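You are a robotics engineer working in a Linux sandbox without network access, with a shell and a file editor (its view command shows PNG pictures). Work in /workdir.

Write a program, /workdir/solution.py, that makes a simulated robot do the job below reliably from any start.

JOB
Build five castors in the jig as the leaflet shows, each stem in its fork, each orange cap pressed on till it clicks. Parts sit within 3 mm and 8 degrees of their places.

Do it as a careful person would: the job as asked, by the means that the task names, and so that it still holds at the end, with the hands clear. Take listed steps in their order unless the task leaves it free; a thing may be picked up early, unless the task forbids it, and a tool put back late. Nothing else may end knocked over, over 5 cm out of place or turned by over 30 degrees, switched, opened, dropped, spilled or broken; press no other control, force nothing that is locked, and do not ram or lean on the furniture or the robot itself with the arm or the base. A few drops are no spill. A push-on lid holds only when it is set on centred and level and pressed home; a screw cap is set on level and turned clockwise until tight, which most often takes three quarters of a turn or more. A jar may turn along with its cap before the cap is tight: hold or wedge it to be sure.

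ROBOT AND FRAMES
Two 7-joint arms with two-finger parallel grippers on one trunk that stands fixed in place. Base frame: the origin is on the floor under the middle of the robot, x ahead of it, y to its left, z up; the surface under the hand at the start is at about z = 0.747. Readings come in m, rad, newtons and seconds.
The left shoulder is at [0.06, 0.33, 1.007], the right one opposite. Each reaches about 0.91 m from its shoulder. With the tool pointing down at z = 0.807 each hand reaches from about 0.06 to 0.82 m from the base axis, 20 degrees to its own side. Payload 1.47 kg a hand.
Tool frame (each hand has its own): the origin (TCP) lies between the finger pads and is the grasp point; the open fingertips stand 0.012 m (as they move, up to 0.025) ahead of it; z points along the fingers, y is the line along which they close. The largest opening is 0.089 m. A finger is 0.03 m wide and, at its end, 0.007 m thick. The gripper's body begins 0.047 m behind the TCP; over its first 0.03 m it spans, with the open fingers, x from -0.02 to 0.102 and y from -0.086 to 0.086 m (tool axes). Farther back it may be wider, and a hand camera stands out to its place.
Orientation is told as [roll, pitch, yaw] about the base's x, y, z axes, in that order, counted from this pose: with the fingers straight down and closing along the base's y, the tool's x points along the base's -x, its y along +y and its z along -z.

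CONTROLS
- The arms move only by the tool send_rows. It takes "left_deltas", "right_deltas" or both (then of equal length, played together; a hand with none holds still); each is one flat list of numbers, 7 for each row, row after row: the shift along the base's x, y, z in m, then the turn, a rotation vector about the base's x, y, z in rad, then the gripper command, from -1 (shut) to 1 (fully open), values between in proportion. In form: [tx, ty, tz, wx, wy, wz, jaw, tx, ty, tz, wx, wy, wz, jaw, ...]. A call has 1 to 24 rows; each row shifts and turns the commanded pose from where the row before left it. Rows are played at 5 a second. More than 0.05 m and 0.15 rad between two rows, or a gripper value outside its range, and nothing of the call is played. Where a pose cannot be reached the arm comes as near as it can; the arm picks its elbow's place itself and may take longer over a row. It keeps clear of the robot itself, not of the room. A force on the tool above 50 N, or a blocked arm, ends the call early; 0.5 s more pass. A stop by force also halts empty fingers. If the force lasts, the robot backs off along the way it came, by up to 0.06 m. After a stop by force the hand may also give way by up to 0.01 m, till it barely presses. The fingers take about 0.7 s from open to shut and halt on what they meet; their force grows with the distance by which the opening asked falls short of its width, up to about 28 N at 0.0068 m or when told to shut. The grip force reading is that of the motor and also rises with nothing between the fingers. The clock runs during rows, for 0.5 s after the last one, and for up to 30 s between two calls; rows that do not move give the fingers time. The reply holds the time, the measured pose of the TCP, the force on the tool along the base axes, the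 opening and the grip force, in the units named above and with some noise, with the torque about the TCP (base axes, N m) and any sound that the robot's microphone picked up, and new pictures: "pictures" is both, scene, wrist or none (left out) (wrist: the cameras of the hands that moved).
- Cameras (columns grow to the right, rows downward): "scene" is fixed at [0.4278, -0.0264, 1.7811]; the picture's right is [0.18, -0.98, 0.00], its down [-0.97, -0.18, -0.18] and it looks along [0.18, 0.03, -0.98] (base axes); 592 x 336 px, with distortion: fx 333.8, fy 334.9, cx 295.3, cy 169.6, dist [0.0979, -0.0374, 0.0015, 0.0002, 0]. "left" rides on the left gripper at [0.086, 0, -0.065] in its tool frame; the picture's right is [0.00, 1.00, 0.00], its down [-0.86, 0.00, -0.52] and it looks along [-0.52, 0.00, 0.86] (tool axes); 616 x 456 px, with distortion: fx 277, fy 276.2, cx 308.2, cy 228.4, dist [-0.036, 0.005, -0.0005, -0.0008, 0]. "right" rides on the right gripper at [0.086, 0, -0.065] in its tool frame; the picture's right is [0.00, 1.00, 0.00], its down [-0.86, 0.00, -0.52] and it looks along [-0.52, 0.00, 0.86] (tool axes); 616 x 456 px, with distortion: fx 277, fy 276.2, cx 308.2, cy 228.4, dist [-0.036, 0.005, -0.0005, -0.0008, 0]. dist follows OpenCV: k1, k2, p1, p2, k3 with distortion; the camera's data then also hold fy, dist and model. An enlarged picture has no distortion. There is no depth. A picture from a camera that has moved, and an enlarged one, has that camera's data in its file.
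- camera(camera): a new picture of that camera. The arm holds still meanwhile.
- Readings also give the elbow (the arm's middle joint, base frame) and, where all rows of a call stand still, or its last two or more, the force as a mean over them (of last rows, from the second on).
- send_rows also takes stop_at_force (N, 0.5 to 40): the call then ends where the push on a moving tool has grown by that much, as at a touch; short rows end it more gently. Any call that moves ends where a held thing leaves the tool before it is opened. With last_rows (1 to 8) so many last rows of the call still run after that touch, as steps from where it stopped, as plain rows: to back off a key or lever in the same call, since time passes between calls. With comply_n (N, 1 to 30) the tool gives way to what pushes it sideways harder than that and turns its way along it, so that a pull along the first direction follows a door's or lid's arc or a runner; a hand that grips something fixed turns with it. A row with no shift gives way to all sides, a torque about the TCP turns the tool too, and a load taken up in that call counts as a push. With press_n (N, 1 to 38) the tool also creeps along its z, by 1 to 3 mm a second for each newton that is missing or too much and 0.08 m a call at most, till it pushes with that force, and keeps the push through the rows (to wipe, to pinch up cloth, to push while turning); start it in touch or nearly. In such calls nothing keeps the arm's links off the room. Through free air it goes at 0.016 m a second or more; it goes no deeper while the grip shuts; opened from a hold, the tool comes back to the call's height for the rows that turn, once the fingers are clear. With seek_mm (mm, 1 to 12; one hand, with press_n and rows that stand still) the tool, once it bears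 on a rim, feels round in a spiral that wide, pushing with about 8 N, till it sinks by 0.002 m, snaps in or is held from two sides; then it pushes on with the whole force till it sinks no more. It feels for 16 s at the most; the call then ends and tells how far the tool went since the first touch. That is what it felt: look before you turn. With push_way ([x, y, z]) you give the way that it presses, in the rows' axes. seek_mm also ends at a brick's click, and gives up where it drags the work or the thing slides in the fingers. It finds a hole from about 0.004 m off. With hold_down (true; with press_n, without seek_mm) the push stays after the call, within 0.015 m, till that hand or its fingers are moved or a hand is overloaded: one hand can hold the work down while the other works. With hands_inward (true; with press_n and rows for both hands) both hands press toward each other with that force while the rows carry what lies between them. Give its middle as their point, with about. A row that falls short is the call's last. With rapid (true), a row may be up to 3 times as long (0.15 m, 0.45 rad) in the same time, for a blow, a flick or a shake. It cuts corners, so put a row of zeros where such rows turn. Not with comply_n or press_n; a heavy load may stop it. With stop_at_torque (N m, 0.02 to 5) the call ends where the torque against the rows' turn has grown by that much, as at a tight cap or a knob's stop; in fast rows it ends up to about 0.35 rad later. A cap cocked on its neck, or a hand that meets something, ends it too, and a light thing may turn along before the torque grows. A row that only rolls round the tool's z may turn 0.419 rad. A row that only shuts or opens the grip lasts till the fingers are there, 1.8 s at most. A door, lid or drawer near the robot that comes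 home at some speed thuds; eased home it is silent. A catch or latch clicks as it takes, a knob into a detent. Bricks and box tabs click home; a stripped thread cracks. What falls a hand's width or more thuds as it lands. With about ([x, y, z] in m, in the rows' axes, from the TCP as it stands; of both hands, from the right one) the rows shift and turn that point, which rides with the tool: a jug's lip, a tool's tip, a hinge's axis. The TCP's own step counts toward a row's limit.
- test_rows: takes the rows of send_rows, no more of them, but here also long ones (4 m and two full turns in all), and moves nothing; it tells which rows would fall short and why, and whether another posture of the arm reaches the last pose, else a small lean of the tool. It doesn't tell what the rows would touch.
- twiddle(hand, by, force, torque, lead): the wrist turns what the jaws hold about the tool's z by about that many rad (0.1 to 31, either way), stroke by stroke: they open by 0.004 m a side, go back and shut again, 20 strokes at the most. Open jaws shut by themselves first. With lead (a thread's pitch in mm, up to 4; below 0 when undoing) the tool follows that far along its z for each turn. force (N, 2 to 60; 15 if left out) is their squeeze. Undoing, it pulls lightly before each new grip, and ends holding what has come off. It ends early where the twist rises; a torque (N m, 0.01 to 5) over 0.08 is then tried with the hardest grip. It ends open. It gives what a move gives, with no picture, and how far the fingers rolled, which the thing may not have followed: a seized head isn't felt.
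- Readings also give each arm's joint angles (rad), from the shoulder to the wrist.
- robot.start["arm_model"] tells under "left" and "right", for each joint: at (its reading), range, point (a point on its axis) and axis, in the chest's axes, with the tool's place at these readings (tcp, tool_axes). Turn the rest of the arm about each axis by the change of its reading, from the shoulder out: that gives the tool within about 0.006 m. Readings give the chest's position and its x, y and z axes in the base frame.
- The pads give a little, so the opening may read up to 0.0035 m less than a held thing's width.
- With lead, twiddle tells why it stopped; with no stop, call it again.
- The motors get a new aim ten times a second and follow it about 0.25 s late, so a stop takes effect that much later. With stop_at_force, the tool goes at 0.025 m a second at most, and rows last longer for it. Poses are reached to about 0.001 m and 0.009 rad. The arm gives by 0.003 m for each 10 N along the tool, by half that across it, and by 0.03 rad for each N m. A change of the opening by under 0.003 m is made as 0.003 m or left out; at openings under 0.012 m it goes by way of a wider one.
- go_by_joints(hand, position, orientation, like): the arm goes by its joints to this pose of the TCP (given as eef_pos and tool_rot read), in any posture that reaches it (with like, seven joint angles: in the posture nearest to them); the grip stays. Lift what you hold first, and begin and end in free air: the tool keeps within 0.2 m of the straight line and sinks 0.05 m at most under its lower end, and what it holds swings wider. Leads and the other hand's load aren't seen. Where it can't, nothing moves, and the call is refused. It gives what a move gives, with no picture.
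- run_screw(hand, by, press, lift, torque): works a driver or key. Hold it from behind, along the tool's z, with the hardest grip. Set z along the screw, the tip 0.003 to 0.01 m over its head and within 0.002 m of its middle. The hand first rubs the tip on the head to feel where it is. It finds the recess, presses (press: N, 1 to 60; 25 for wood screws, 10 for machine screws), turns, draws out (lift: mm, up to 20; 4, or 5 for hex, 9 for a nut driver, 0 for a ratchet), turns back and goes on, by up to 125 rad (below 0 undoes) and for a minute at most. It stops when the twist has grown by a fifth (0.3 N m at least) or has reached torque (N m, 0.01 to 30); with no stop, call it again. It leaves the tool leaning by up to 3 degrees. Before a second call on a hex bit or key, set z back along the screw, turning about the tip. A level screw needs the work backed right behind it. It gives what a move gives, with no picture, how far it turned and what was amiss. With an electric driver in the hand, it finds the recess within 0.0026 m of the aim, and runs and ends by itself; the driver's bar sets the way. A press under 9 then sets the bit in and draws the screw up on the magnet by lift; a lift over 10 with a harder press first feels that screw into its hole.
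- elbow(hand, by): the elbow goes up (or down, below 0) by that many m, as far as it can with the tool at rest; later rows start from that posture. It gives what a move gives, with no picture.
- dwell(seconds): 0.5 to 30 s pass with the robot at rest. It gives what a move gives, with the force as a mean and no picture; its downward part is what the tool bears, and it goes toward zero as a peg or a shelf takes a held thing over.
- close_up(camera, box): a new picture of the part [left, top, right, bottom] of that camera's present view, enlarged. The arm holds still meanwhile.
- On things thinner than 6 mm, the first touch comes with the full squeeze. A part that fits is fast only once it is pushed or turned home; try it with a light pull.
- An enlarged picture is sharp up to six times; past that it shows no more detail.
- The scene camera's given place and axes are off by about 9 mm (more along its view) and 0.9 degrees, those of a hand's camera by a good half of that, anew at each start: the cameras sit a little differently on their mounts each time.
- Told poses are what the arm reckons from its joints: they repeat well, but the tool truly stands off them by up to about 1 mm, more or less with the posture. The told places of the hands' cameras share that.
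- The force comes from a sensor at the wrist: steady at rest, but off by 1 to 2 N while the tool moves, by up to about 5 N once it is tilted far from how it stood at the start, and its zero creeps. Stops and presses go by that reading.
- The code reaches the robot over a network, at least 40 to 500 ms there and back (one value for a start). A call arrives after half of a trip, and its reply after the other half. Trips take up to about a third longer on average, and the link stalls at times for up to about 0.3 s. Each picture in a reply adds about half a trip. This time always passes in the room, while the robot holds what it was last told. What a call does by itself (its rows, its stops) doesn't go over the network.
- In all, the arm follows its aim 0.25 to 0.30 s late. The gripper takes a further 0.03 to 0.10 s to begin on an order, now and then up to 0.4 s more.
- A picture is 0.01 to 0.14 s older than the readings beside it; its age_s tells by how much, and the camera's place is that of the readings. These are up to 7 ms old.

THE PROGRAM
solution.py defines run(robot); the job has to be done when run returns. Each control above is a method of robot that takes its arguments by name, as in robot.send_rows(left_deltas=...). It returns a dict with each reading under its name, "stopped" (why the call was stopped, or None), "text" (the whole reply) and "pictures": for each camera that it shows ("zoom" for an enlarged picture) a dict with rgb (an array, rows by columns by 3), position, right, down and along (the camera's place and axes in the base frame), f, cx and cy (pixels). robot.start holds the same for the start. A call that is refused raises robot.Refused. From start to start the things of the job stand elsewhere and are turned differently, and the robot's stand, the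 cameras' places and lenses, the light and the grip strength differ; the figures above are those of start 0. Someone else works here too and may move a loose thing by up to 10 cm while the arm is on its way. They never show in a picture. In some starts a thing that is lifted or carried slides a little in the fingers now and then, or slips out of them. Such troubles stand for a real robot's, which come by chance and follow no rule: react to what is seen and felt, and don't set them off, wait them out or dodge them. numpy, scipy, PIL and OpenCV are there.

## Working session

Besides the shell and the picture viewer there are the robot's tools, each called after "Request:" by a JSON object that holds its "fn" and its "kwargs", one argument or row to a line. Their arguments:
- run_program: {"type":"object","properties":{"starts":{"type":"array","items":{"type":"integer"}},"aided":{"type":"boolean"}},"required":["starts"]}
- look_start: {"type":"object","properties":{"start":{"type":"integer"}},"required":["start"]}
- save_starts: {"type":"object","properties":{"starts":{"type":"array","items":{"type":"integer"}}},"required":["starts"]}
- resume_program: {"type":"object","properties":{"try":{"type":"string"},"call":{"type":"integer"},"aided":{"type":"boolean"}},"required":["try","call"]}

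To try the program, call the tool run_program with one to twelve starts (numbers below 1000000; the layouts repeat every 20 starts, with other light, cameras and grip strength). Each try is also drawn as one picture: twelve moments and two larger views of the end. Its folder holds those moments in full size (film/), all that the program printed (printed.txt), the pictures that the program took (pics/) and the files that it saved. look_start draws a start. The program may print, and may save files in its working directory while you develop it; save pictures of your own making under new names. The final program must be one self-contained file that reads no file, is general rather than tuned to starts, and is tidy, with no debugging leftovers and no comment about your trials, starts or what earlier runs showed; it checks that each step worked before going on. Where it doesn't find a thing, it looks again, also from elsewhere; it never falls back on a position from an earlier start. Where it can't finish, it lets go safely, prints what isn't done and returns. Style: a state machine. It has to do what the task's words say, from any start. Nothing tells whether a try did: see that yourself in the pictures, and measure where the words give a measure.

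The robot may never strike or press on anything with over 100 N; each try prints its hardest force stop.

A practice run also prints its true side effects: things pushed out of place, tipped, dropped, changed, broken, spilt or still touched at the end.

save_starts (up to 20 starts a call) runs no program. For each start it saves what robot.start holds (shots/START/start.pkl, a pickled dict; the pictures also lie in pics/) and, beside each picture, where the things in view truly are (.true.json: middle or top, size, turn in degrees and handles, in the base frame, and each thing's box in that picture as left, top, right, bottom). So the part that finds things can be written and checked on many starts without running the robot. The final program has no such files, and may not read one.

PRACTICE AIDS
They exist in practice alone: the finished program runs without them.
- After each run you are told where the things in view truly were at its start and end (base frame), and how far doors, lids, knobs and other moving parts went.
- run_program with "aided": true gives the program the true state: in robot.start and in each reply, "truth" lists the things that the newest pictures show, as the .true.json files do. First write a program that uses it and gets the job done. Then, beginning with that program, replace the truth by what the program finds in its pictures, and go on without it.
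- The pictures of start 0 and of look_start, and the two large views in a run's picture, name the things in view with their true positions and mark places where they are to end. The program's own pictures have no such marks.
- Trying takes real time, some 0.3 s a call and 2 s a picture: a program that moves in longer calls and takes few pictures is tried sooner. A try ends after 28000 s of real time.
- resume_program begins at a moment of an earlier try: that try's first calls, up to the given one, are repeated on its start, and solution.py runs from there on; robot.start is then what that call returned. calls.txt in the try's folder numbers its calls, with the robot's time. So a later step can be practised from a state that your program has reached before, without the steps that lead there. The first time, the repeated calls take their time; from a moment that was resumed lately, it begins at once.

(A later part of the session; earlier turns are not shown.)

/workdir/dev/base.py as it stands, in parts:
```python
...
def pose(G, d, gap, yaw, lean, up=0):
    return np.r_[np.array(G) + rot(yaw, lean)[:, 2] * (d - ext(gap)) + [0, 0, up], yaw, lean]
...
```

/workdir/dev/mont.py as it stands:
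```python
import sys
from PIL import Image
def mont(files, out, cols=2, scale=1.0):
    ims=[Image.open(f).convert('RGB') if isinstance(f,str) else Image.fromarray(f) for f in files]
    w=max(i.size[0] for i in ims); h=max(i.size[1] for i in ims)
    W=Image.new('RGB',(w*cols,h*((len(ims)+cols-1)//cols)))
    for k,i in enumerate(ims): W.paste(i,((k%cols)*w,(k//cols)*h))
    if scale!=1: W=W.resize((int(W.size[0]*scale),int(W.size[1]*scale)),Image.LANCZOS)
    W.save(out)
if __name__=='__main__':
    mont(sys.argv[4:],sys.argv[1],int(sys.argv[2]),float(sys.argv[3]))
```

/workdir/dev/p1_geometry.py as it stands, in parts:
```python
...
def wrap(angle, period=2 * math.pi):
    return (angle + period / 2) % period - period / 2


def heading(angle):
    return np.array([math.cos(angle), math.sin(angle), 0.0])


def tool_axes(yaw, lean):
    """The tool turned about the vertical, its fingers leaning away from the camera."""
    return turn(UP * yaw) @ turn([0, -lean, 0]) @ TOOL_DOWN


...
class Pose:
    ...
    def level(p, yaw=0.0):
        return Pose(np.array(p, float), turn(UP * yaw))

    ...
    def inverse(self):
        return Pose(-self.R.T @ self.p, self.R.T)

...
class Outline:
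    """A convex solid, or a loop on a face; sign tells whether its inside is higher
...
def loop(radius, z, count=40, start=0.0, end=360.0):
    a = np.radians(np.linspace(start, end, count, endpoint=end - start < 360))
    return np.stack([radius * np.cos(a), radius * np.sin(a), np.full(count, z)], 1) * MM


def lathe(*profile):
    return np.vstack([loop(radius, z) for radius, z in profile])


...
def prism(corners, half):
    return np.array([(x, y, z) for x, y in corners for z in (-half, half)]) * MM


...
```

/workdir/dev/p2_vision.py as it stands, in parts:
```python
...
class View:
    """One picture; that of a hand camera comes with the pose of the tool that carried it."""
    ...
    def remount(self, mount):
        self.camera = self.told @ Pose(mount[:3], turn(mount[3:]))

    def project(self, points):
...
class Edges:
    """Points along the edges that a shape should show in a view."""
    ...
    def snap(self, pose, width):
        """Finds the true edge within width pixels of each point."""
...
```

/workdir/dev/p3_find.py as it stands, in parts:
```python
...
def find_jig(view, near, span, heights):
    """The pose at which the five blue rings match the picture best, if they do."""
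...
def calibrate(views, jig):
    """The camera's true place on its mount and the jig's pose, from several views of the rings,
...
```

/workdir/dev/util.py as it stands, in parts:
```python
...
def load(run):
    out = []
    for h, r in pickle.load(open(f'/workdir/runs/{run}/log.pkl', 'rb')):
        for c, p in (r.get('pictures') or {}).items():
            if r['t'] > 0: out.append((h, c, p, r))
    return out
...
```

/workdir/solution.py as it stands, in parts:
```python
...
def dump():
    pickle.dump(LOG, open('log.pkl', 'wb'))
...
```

View /workdir/pics/a.png

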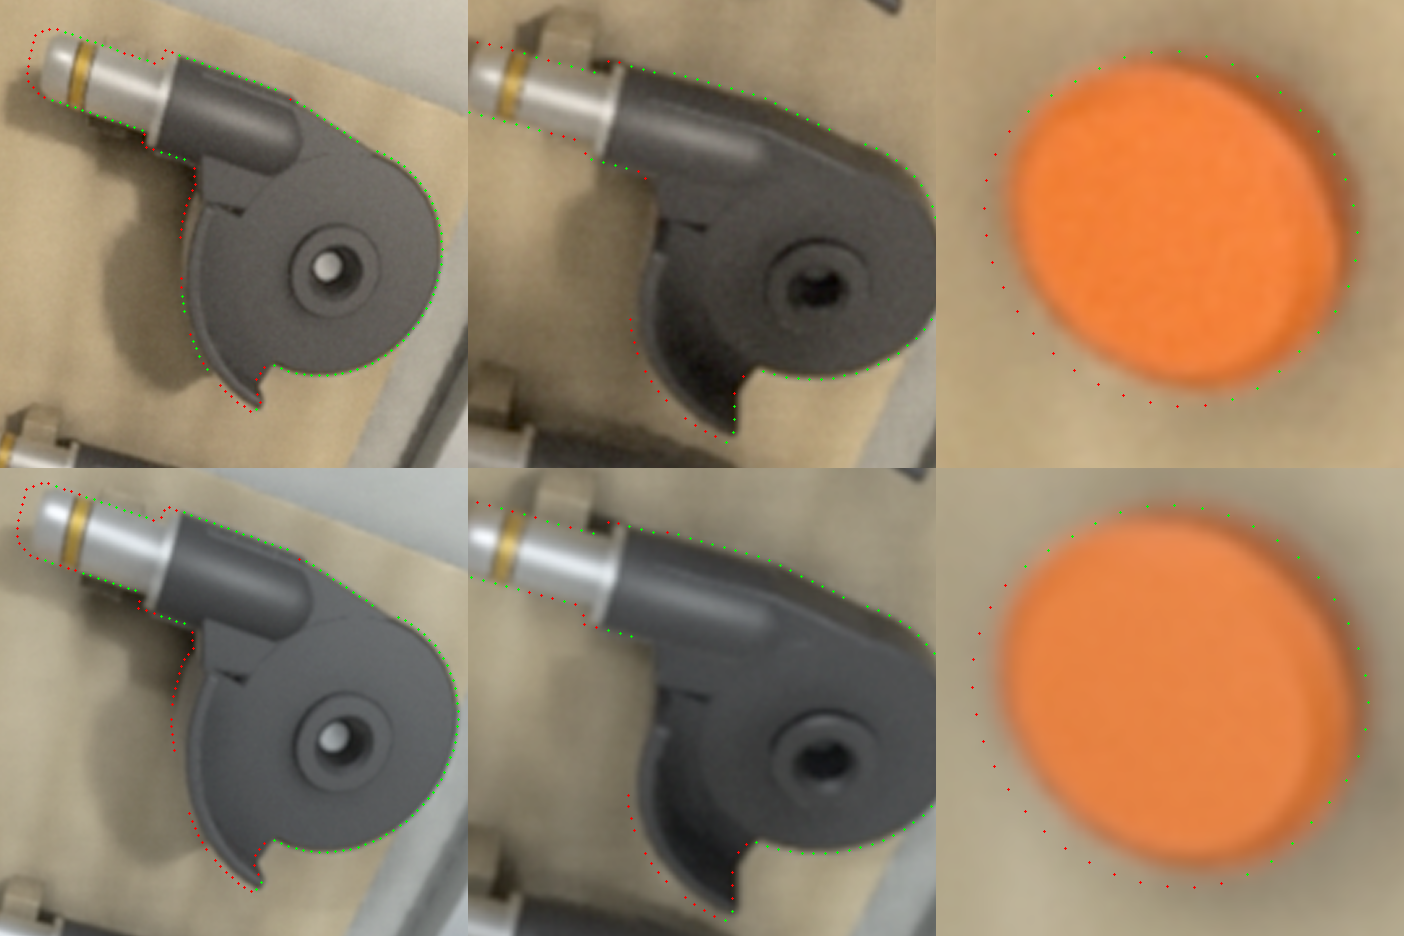

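```bash
cd /workdir; cat > dev/p4_arm.py <<'E'


# ---------------------------------------------------------------------------
# The arms
# ---------------------------------------------------------------------------

FULL_OPENING = 0.0888
STILL = np.zeros(6)


def angles_of(tool):
    return Rotation.from_matrix(tool.R @ TOOL_DOWN).as_euler('xyz')


def axes_of(angles):
    return Rotation.from_euler('xyz', angles).as_matrix() @ TOOL_DOWN


class Arm:
    """One arm with its gripper and its camera."""

    def __init__(self, robot, hand):
        self.robot, self.hand = robot, hand
        self.side = 1 if hand == 'left' else -1
        chest = Pose(np.array(robot.start['chest position']), np.array(robot.start['chest axes']).T)
        self.shoulder = chest(robot.start['arm_model'][hand]['point'][0])
        self.mount = np.zeros(6)
        self.jig = None
        self.opening = FULL_OPENING
        self.clicked = False
        self.read(robot.start)

    def read(self, reply):
        self.tool = Pose(np.array(reply[self.hand + '_eef_pos']), axes_of(reply[self.hand + '_tool_rot']))
        self.gap = reply[self.hand + '_finger_gap']
        self.joints = reply[self.hand + '_joint angles']
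        self.stopped = reply['stopped']
        self.clicked |= any(word in str(reply.get('heard')) for word in ('snap', 'click'))

    def bearing(self, point):
        return math.atan2(point[1] - self.shoulder[1], point[0] - self.shoulder[0])

    def roll(self, tool):
        """How far the wrist is turned from its stop, at which the camera faces the shoulder."""
        return (angles_of(tool)[2] - self.bearing(tool.p)) % (2 * math.pi)

    def reaches(self, tool):
        flange = tool.p - 0.2466 * tool.R[:, 2] - self.shoulder
        along = flange @ tool.R[:, 2]
        stretch = math.hypot(math.sqrt(flange @ flange - along ** 2) - 0.076, along)
        return 0.25 < stretch < 0.641 and 0.25 < self.roll(tool) < 2 * math.pi - 0.25

    def coordinates(self, tool, roll):
        """Place and angles of the tool, its yaw counted on so as to match the wrist's roll."""
        angles = angles_of(tool)
        yaw = self.bearing(tool.p) + roll
        return np.r_[tool.p, angles[:2], yaw + wrap(angles[2] - yaw)]

    def send(self, rows, **options):
        jaw = 2 * self.opening / FULL_OPENING - 1
        for first in range(0, len(rows), 24):
            deltas = [float(value) for row in rows[first:first + 24] for value in (*row, jaw)]
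            self.read(self.robot.send_rows(**{self.hand + '_deltas': deltas}, pictures='none', **options))
            if self.stopped:
                return False
        return True

    def move(self, *targets, step=0.04, settle=0, **options):
        """Goes through the poses in straight lines and tells whether it got to the last one."""
        path = [self.coordinates(self.tool, math.pi + self.side * self.joints[6])]
        for target in targets:
            goal = self.coordinates(target, self.roll(target))
            change = goal - path[-1]
            count = math.ceil(max(np.linalg.norm(change[:3]) / step, np.linalg.norm(change[3:]) / 0.13, 1))
            path.extend(np.linspace(path[-1], goal, count + 1)[1:])
        rows = [np.r_[b[:3] - a[:3], Rotation.from_matrix(axes_of(b[3:]) @ axes_of(a[3:]).T).as_rotvec()]
                for a, b in zip(path, path[1:])]
        return self.send(rows + [STILL] * settle, **options) and self.is_at(targets[-1])

    def is_at(self, target):
        turned = Rotation.from_matrix(self.tool.R @ target.R.T).magnitude()
        return np.linalg.norm(self.tool.p - target.p) < 0.005 and turned < 0.05

    def take_posture(self, tool):
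        """Goes to a pose in free air with the elbow up and the wrist clear of its stops."""
        like = [-self.side * self.bearing(tool.p), 0.2, 0, 1.9, 0, 1.2, self.side * (self.roll(tool) - math.pi)]
        try:
            self.read(self.robot.go_by_joints(hand=self.hand, position=tool.p.tolist(),
                                              orientation=angles_of(tool).tolist(), like=like))
        except self.robot.Refused:
            return False
        return self.is_at(tool)

    def set_fingers(self, opening):
        self.opening = opening
        return self.send([STILL])

    def look(self, box=None):
        if box is None:
            picture = self.robot.camera(camera=self.hand)['pictures'][self.hand]
        else:
            picture = self.robot.close_up(camera=self.hand, box=[int(edge) for edge in box])['pictures']['zoom']
        return View(picture, self.tool, self.gap, self.mount)

    def viewpoint(self, point, roll, lean, distance):
        """The pose in which the camera has the point in the open, above the fingers."""
        yaw = self.bearing(point) + roll
        axes, slant = tool_axes(yaw, lean), 0.38 + lean
        camera = point + distance * (math.cos(slant) * UP - math.sin(slant) * heading(yaw))
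        return Pose(camera - axes @ [0.086, 0, -0.064], axes)

    def resting_pose(self):
        bearing = self.side * 0.35
        return Pose(self.shoulder + 0.48 * heading(bearing) - 0.03 * UP, tool_axes(bearing + 0.6, 0))
E
cat > dev/harness.py <<'E'


# ---- development harness (not part of the solution) ----
import pickle as _pickle, time as _time
np.set_printoptions(precision=4, suppress=True, linewidth=200)
class _Proxy:
    def __init__(s, robot):
        s._r, s.start, s.Refused, s.log = robot, robot.start, robot.Refused, []
        s.log.append(('start', {}, robot.start))
    def __getattr__(s, name):
        def call(**kw):
            try:
                r = getattr(s._r, name)(**kw)
            except s.Refused as e:
                s.log.append((name, kw, {'refused': str(e)})); print('   REFUSED', name, str(e)[:200]); raise
            keep = dict(r); keep['pictures'] = {c: {k: (cv2.imencode('.png', np.asarray(v))[1] if k == 'rgb' else v) for k, v in p.items()} for c, p in (r.get('pictures') or {}).items()}
            s.log.append((name, kw, keep))
            ex = [l for l in r['text'].split('\n') if not l.startswith(('left_', 'right_', 'chest', 't:')) and 'allow' not in l and 'as much as was asked' not in l]
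            if ex and name not in ('camera', 'close_up'): print('   #%d t%s %s' % (len(s.log) - 1, r.get('t'), ' | '.join(ex)[:170]))
            return r
        return call
_run = run
def run(robot):
    global PROXY
    PROXY = _Proxy(robot)
    try:
        _run(PROXY)
    finally:
        _pickle.dump(PROXY.log, open('log.pkl', 'wb'))
E
cat > dev/e4.py <<'E'

def zoom_on(A, point, size):
    v = View(PROXY.start['pictures'][A.hand]); 
    told0 = Pose(np.array(PROXY.start[A.hand+'_eef_pos']), axes_of(PROXY.start[A.hand+'_tool_rot'])).inverse() @ v.told
    v.told = A.tool @ told0; v.remount(A.mount)
    c = v.project(np.array(point)); h = max(size * 277 / ((np.array(point) - v.camera.p) @ v.camera.R[:, 2]), 40)
    return A.look([max(c[0]-h*1.35,0), max(c[1]-h,0), min(c[0]+h*1.35,615), min(c[1]+h,455)])
def run(robot):
    arms = [Arm(robot, h) for h in ('left', 'right')]
    for A in arms:
        print(A.take_posture(A.resting_pose()), A.joints)
    J = find_jig(View(robot.camera(camera='scene')['pictures']['scene']), np.array([0.55, 0, 0]), 0.3, [0.75]); print(J.p)
    for A in arms:
        V = []
        for roll, lean, D in ((0.7, 0, .26), (0.7, .4, .21), (0.9, 0, .17), (2.1, 0.35, .22), (2.1, -0.3, .22), (3.5, 0, .2)):
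            ok = A.move(A.viewpoint(J.p, roll, lean, D), settle=2); V.append(A.look())
            if len(V) == 1: J = find_jig(V[0], J.p, 0.05, J.p[2] + np.arange(-0.03, 0.031, 0.01))
            print(ok, A.joints)
        A.mount, J, q = calibrate(V, J); print(A.mount, J.p, q)
        T = {t['name']: t for t in sorted(PROXY.start['truth'], key=lambda t: -t['centre'][0])}
        print(T)
        spots = [([0.5, 0.17, 0.77], 0.042), ([0.501, 0.245, 0.756], 0.032), ([0.505, 0.065, 0.754], 0.036), ([0.5555, 0.047, 0.768], 0.02)] if A.side > 0 else [([0.496, -0.215, 0.767], 0.055), ([0.515, -0.302, 0.753], 0.016)]
        for roll, lean, D in ((0.5, -0.3, .2), (0.5, .2, .17), (0.5, 0.75, .24), (2.0, 0.7, .24), (3.6, 0.4, .2), (5.0, 0.6, .22)):
            for pt, size in spots[:3] if roll > 1 else spots:
                P = A.viewpoint(np.array(pt), roll, lean, D)
                low = min((P.p + P.R @ [x, 0, z])[2] for x, z in ((0, 0.02), (0.102, -0.047)))
                P.p[2] += max(0, 0.83 - low)
                if A.move(P, settle=2): zoom_on(A, pt, size)
                else: print('miss', roll, lean, pt)
        A.move(Pose(np.r_[A.tool.p[:2], 0.97], tool_axes(A.bearing(A.tool.p) + 3, 0)), A.resting_pose()); print(A.joints)
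E
cat dev/p[1-4]_*.py dev/e4.py dev/harness.py > solution.py; python3 -c "import ast;ast.parse(open('solution.py').read())"
```

```text
(no output)
```

Request:
{"fn": "run_program", "kwargs": {
  "starts": [0],
  "aided": true
}}

```text
start 0: the program ran to its end; ended at 150 s after 98 calls; force stops 0; side effects: none; picture: runs/007_start0/film.png
truly, at the start (base frame, m): axle wheel middle [0.5, 0.17, 0.777], turned -88.0 degrees; castor body middle [0.496, -0.218, 0.767], turned -180.0 degrees; plain wheel middle [0.501, 0.245, 0.756], turned -96.0 degrees; axle wheel middle [0.58, 0.159, 0.777], turned -102.0 degrees; castor body middle [0.576, -0.218, 0.767], turned -180.0 degrees; plain wheel middle [0.575, 0.243, 0.756], turned -90.0 degrees; axle wheel middle [0.66, 0.175, 0.777], turned -88.0 degrees; castor body middle [0.656, -0.218, 0.767], turned -180.0 degrees; plain wheel middle [0.654, 0.246, 0.756], turned -93.0 degrees; axle wheel middle [0.735, 0.163, 0.777], turned -90.0 degrees; castor body middle [0.736, -0.218, 0.767], turned -180.0 degrees; plain wheel middle [0.727, 0.248, 0.756], turned -84.0 degrees; axle wheel middle [0.815, 0.163, 0.777], turned -90.0 degrees; castor body middle [0.816, -0.218, 0.767], turned -180.0 degrees; plain wheel middle [0.802, 0.243, 0.756], turned -91.0 degrees; axle cap middle [0.515, -0.302, 0.753], turned -94.0 degrees
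truly, at the end (base frame, m): axle wheel middle [0.5, 0.17, 0.777], turned -88.0 degrees; castor body middle [0.496, -0.218, 0.767], turned -180.0 degrees; plain wheel middle [0.501, 0.245, 0.756], turned -96.0 degrees; axle wheel middle [0.58, 0.159, 0.777], turned -102.0 degrees; castor body middle [0.576, -0.218, 0.767], turned -180.0 degrees; plain wheel middle [0.575, 0.243, 0.756], turned -90.0 degrees; axle wheel middle [0.66, 0.175, 0.777], turned -88.0 degrees; castor body middle [0.656, -0.218, 0.767], turned -180.0 degrees; plain wheel middle [0.654, 0.246, 0.756], turned -93.0 degrees; axle wheel middle [0.735, 0.163, 0.777], turned -90.0 degrees; castor body middle [0.736, -0.218, 0.767], turned -180.0 degrees; plain wheel middle [0.727, 0.248, 0.756], turned -84.0 degrees; axle wheel middle [0.815, 0.163, 0.777], turned -90.0 degrees; castor body middle [0.816, -0.218, 0.767], turned -180.0 degrees; plain wheel middle [0.802, 0.243, 0.756], turned -91.0 degrees; axle cap middle [0.515, -0.302, 0.753], turned -94.0 degrees
True [-0.267, 0.031, -0.086, 1.976, 0.002, 1.136, -2.546]
True [-0.468, 0.026, 0.12, 1.983, -0.007, 1.129, 2.545]
[ 0.544 -0.015  0.75 ]
True [0.319, 0.449, 0.382, 1.592, -0.175, 1.136, -2.32]
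True [0.489, 0.302, 0.255, 2.035, -0.649, 0.627, -1.831]
True [0.321, 0.648, 0.337, 1.531, -0.234, 1.0, -2.131]
True [0.752, 0.857, 0.04, 1.011, -0.298, 1.515, -0.822]
True [0.236, 0.393, 0.251, 1.836, 0.255, 0.826, -1.347]
True [0.693, 0.499, -0.089, 1.648, 0.058, 0.995, 0.321]
[-0.0025 -0.0011 -0.0083  0.0074 -0.0006  0.0007] [ 0.5482 -0.0199  0.752 ] 0.9515701853953841
{'castor body': {'name': 'castor body', 'centre': [0.496, -0.218, 0.767], 'size': [0.055, 0.084, 0.034], 'yaw': -180.0, 'tilt': 0, 'foot_top_z': [0.75, 0.784]}, 'axle wheel': {'name': 'axle wheel', 'centre': [0.5, 0.17, 0.777], 'size': [0.05, 0.05, 0.057], 'yaw': -88.0, 'tilt': 0, 'foot_top_z': [0.748, 0.805]}, 'plain wheel': {'name': 'plain wheel', 'centre': [0.501, 0.245, 0.756], 'size': [0.05, 0.05, 0.016], 'yaw': -96.0, 'tilt': 0, 'foot_top_z': [0.748, 0.764]}, 'axle cap': {'name': 'axle cap', 'centre': [0.515, -0.302, 0.753], 'size': [0.022, 0.022, 0.011], 'yaw': -94.0, 'tilt': 0, 'foot_top_z': [0.748, 0.759]}}
[-0.218, 0.033, -0.136, 1.976, 0.005, 1.138, -2.555]
True [0.098, 0.417, 0.543, 1.669, -0.232, 1.124, 2.583]
True [-0.232, 0.274, 0.7, 2.161, 0.248, 0.515, 2.096]
True [0.227, 0.576, 0.456, 1.67, -0.304, 0.962, 2.464]
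True [-0.052, 0.845, 0.738, 1.241, -0.237, 1.415, 1.079]
True [0.119, 0.382, 0.679, 1.918, -0.668, 0.927, 1.641]
True [-0.234, 0.641, 0.972, 1.745, -0.593, 1.082, 0.01]
[ 0.0007 -0.0023 -0.0051 -0.0089 -0.0038 -0.0041] [ 0.5471 -0.02    0.7529] 0.9583815028901734
{'castor body': {'name': 'castor body', 'centre': [0.496, -0.218, 0.767], 'size': [0.055, 0.084, 0.034], 'yaw': -180.0, 'tilt': 0, 'foot_top_z': [0.75, 0.784]}, 'axle wheel': {'name': 'axle wheel', 'centre': [0.5, 0.17, 0.777], 'size': [0.05, 0.05, 0.057], 'yaw': -88.0, 'tilt': 0, 'foot_top_z': [0.748, 0.805]}, 'plain wheel': {'name': 'plain wheel', 'centre': [0.501, 0.245, 0.756], 'size': [0.05, 0.05, 0.016], 'yaw': -96.0, 'tilt': 0, 'foot_top_z': [0.748, 0.764]}, 'axle cap': {'name': 'axle cap', 'centre': [0.515, -0.302, 0.753], 'size': [0.022, 0.022, 0.011], 'yaw': -94.0, 'tilt': 0, 'foot_top_z': [0.748, 0.759]}}
[-0.365, 0.03, 0.012, 1.977, 0.002, 1.134, 2.538]
```

```bash
cd /workdir; ls runs/007_start0/pics | grep zoom | grep png | wc -l; python3 dev/mont.py pics/a.png 6 0.42 $(ls runs/007_start0/pics/*zoom.png)
```

```text
33
```

View /workdir/pics/a.png

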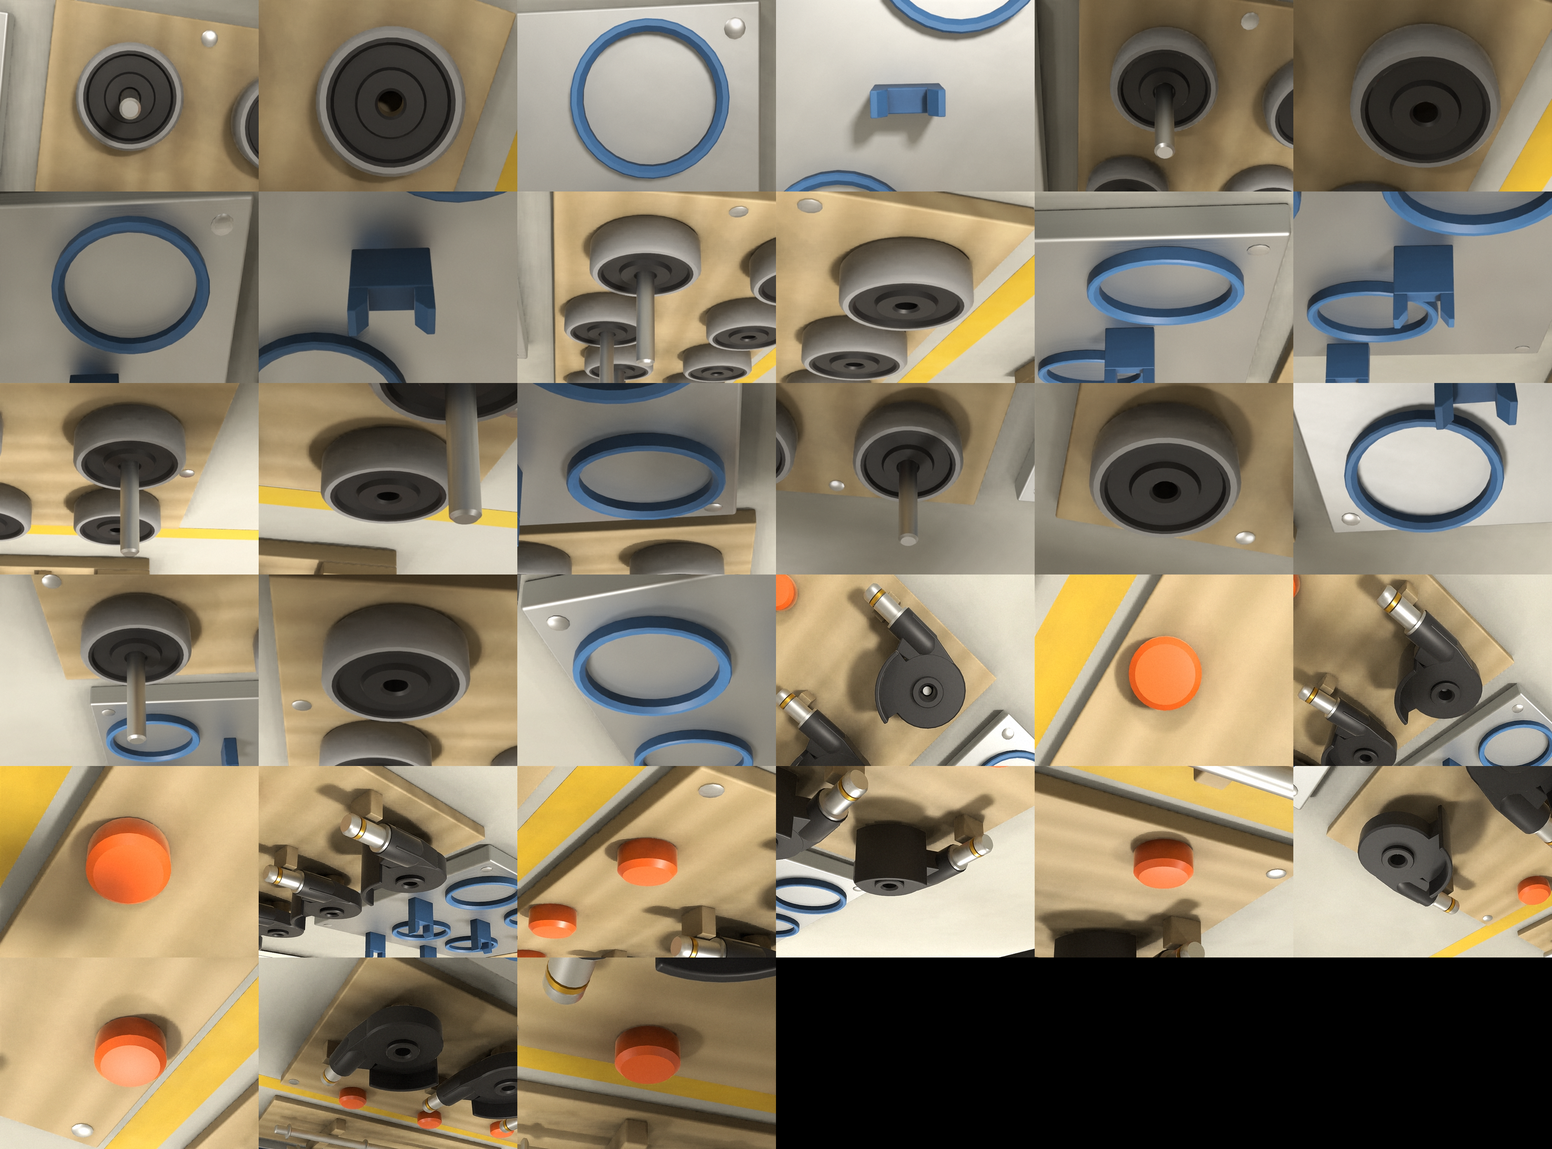

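```bash
cd /workdir; cat >> dev/util.py <<'E'
def load2(run):
    """list of dicts: n, hand, pic, tool, gap, truth, t"""
    out=[]; last=None; truth=None
    for n,(name,kw,r) in enumerate(pickle.load(open(f'/workdir/runs/{run}/log.pkl','rb'))):
        if 'left_eef_pos' in r: last=r
        truth=r.get('truth') or truth
        if n==0: continue
        for c,p in (r.get('pictures') or {}).items():
            h=kw.get('camera',c)
            if h=='scene': continue
            out.append(dict(n=n,hand=h,zoom=c=='zoom',pic=p,r=last,truth=truth))
    return out
def mk(d,mount=np.zeros(6)):
    p=dict(d['pic']); p['rgb']=cv2.imdecode(p['rgb'],1); r=d['r']; h=d['hand']
    v=View(p,Pose(np.array(r[h+'_eef_pos']),axes_of(r[h+'_tool_rot'])),r[h+'_finger_gap'],mount); v.rgb=p['rgb']; return v
E
cat > dev/t3.py <<'E'
from util import *
D=load2('007_start0')
M={}
for h in ('left','right'):
    V=[mk(d) for d in D if d['hand']==h and not d['zoom']]
    M[h],J,q=calibrate(V,Pose.level([0.547,-0.02,0.752])); print(M[h],J.p,q)
Z=[d for d in D if d['zoom']]
groups={'axle':[0,4,8,12,15,18],'plain':[1,5,9,16,19],'ring':[2,6,10,14,17,20],'body':[21,23,25,27,29,31],'cap':[22,24,26,28,30,32]}
def tune(name,make,p0,pose,sig=0.5):
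    V=[mk(Z[k],M[Z[k]['hand']]) for k in groups[name]]; n=len(p0)
    x=np.r_[p0,np.zeros(3+2*len(V))]
    def P(x,k):
        v=V[k]; o=x[n+3+2*k:n+5+2*k]
        return Pose(pose.p+x[n:n+3]*MM+v.camera.R[:,:2]@o*MM,pose.R)
    for w in (14,10,7,5,4,3,3):
        S=make(x[:n]); E=[Edges(v,S,P(x,k),spacing=6).snap(P(x,k),w) for k,v in enumerate(V)]
        eyes=[P(x,k).inverse()(v.camera.p) for k,v in enumerate(V)]
        idx=[[j for j,o in enumerate(S) if o.face is None or o.face@(e-o.points[0])>0.02] for e in eyes]
        def f(x):
            S=make(x[:n]); out=[]
            for k,(v,e) in enumerate(zip(V,E)):
                r=np.zeros(len(e.points))
                for j,jj in enumerate(idx[k]):
                    m=e.outline==j
                    if m.any(): r[m]=(e.normals[m]@v.project(P(x,k)(S[jj].points)).T).max(1)-(e.normals[m]*e.target[m]).sum(1)
                out.append(r*e.weight)
            return np.concatenate(out+[(x[:n]-p0)*sig,x[n:n+3]*0.1,x[n+3:]*3])
        x=least_squares(f,x,loss='cauchy',f_scale=w/4,diff_step=None,x_scale=1).x
    r=f(x); print(name,x[:n].round(2),'pos',x[n:n+3].round(2),'off',np.abs(x[n+3:]).max().round(2),'res',np.median(abs(r[r!=0])).round(2))
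    ims=[]
    for k,v in enumerate(V):
        im=(255*(v.rgb/255.)**0.7).astype(np.uint8); e=Edges(v,make(x[:n]),P(x,k),spacing=6).snap(P(x,k),3)
        for u,g in zip(v.project(P(x,k)(e.points)),e.found&(abs(e.offset)<2)): cv2.circle(im,(int(round(u[0])),int(round(u[1]))),2,(0,255,0) if g else (255,0,0),-1)
        ims.append(im)
    return ims
ims=[]
ims+=tune('cap',lambda p:[Outline(lathe((p[0],-5.5),(p[0],p[1]),(p[2],p[3])),ORANGE,1)],[10.8,2.5,8.5,4.5],Pose.level([0.515,-0.302,0.7535]))[::2]
ims+=tune('plain',lambda p:[Outline(lathe((p[0],-8),(p[1],-p[2]),(p[3],0),(p[1],p[2]),(p[0],8)),sign=0),Outline(loop(p[4],p[5]),face=UP),Outline(loop(p[6],p[7]),face=UP)],[23,24.6,6.5,25,21.5,8,4.5,7],Pose.level([0.501,0.245,0.756]))[::2]
ims+=tune('ring',lambda p:[Outline(lathe((p[0],0),(p[0],p[1])),BLUE,1),Outline(loop(p[2],0),BLUE,-1,UP,hole=True),Outline(loop(p[3],p[1]),BLUE,-1,UP,hole=True),Outline(loop(p[2],p[4]),BLUE,-1,UP,hole=True)],[30,5.5,25.6,27.5,3.5],Pose.level([0.505,0.065,0.752]))[::2]
def body(p):
    return [Outline(lathe((p[0],-p[1]),(p[0],p[1]))),
    Outline(prism([(p[2], p[3]), (p[4], p[5]), (p[6], p[7]), (p[8], p[9]), (0, 0)], p[10])),
    Outline(lathe((4, 16), (p[11], 20), (p[11], p[12]))[:, [2, 0, 1]]+np.array([0,p[13],0])*MM),
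    Outline(lathe((p[14], p[12]), (p[14], p[15]-1.5), (p[14]-1.5, p[15]))[:, [2, 0, 1]]+np.array([0,p[13],0])*MM, sign=0),
    *(Outline(np.vstack([loop(r,z,4,p[16]+(p[17]-p[16])*k/4,p[16]+(p[17]-p[16])*(k+1)/4) for r in (p[18],p[19]) for z in (-p[20],p[20])])) for k in range(4)),
    Outline(np.vstack([loop(p[18],z,9,p[16],p[17]) for z in (-p[1],p[1])]+[np.zeros((1,3))])),
    Outline(lathe((9,-p[21]),(9,p[21])))]
B=tune('body',body,[22,6,0,-21.5,20,-25,30,-25,30,-8,5.5,7.5,40,-18,5.5,62,-8,75,27,29,17,8.5],Pose.level([0.495,-0.1975,0.767],-math.pi/2))
mont(ims,'pics/a.png',3,0.8); mont(B,'pics/b.png',3,0.85)
tune('axle',lambda p:[Outline(lathe((23,-8),(24.7,-6.5),(25,0),(24.7,6.5),(23,8)),sign=0),Outline(loop(p[3],8),face=UP),Outline(lathe((p[0],8),(p[0],p[1]-1),(p[2],p[1])),sign=0)],[4,49,3,21.5],Pose.level([0.5,0.17,0.756]))
E
OMP_NUM_THREADS=1 python3 dev/t3.py
```

```text
[-0.0025 -0.0011 -0.0083  0.0074 -0.0006  0.0007] [ 0.5482 -0.0199  0.752 ] 0.9515701853953841
[ 0.0007 -0.0023 -0.0051 -0.0089 -0.0038 -0.0041] [ 0.5471 -0.02    0.7529] 0.9583815028901734
cap [10.95  2.21  8.84  4.45] pos [-0.19 -0.06  1.21] off 0.58 res 0.28
plain [22.9  24.24  6.35 25.23 21.45  9.35  4.22  8.36] pos [ 0.85  0.9  -2.36] off 1.16 res 0.3
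ring [29.52  5.58 25.38 27.22  3.74] pos [0.65 0.67 1.05] off 1.78 res 0.37
body [ 21.81   5.45  -0.02 -21.93  19.37 -24.84  29.69 -24.52  30.63  -7.71   5.36   8.28  40.08 -17.7    5.43  62.76  -8.64  77.64  26.97  29.31  16.53   8.5 ] pos [ 0.03 -0.81  0.51] off 0.52 res 0.29
axle [ 4.01 49.31  3.92 21.21] pos [-2.32 -4.18 -6.02] off 6.64 res 0.32
```

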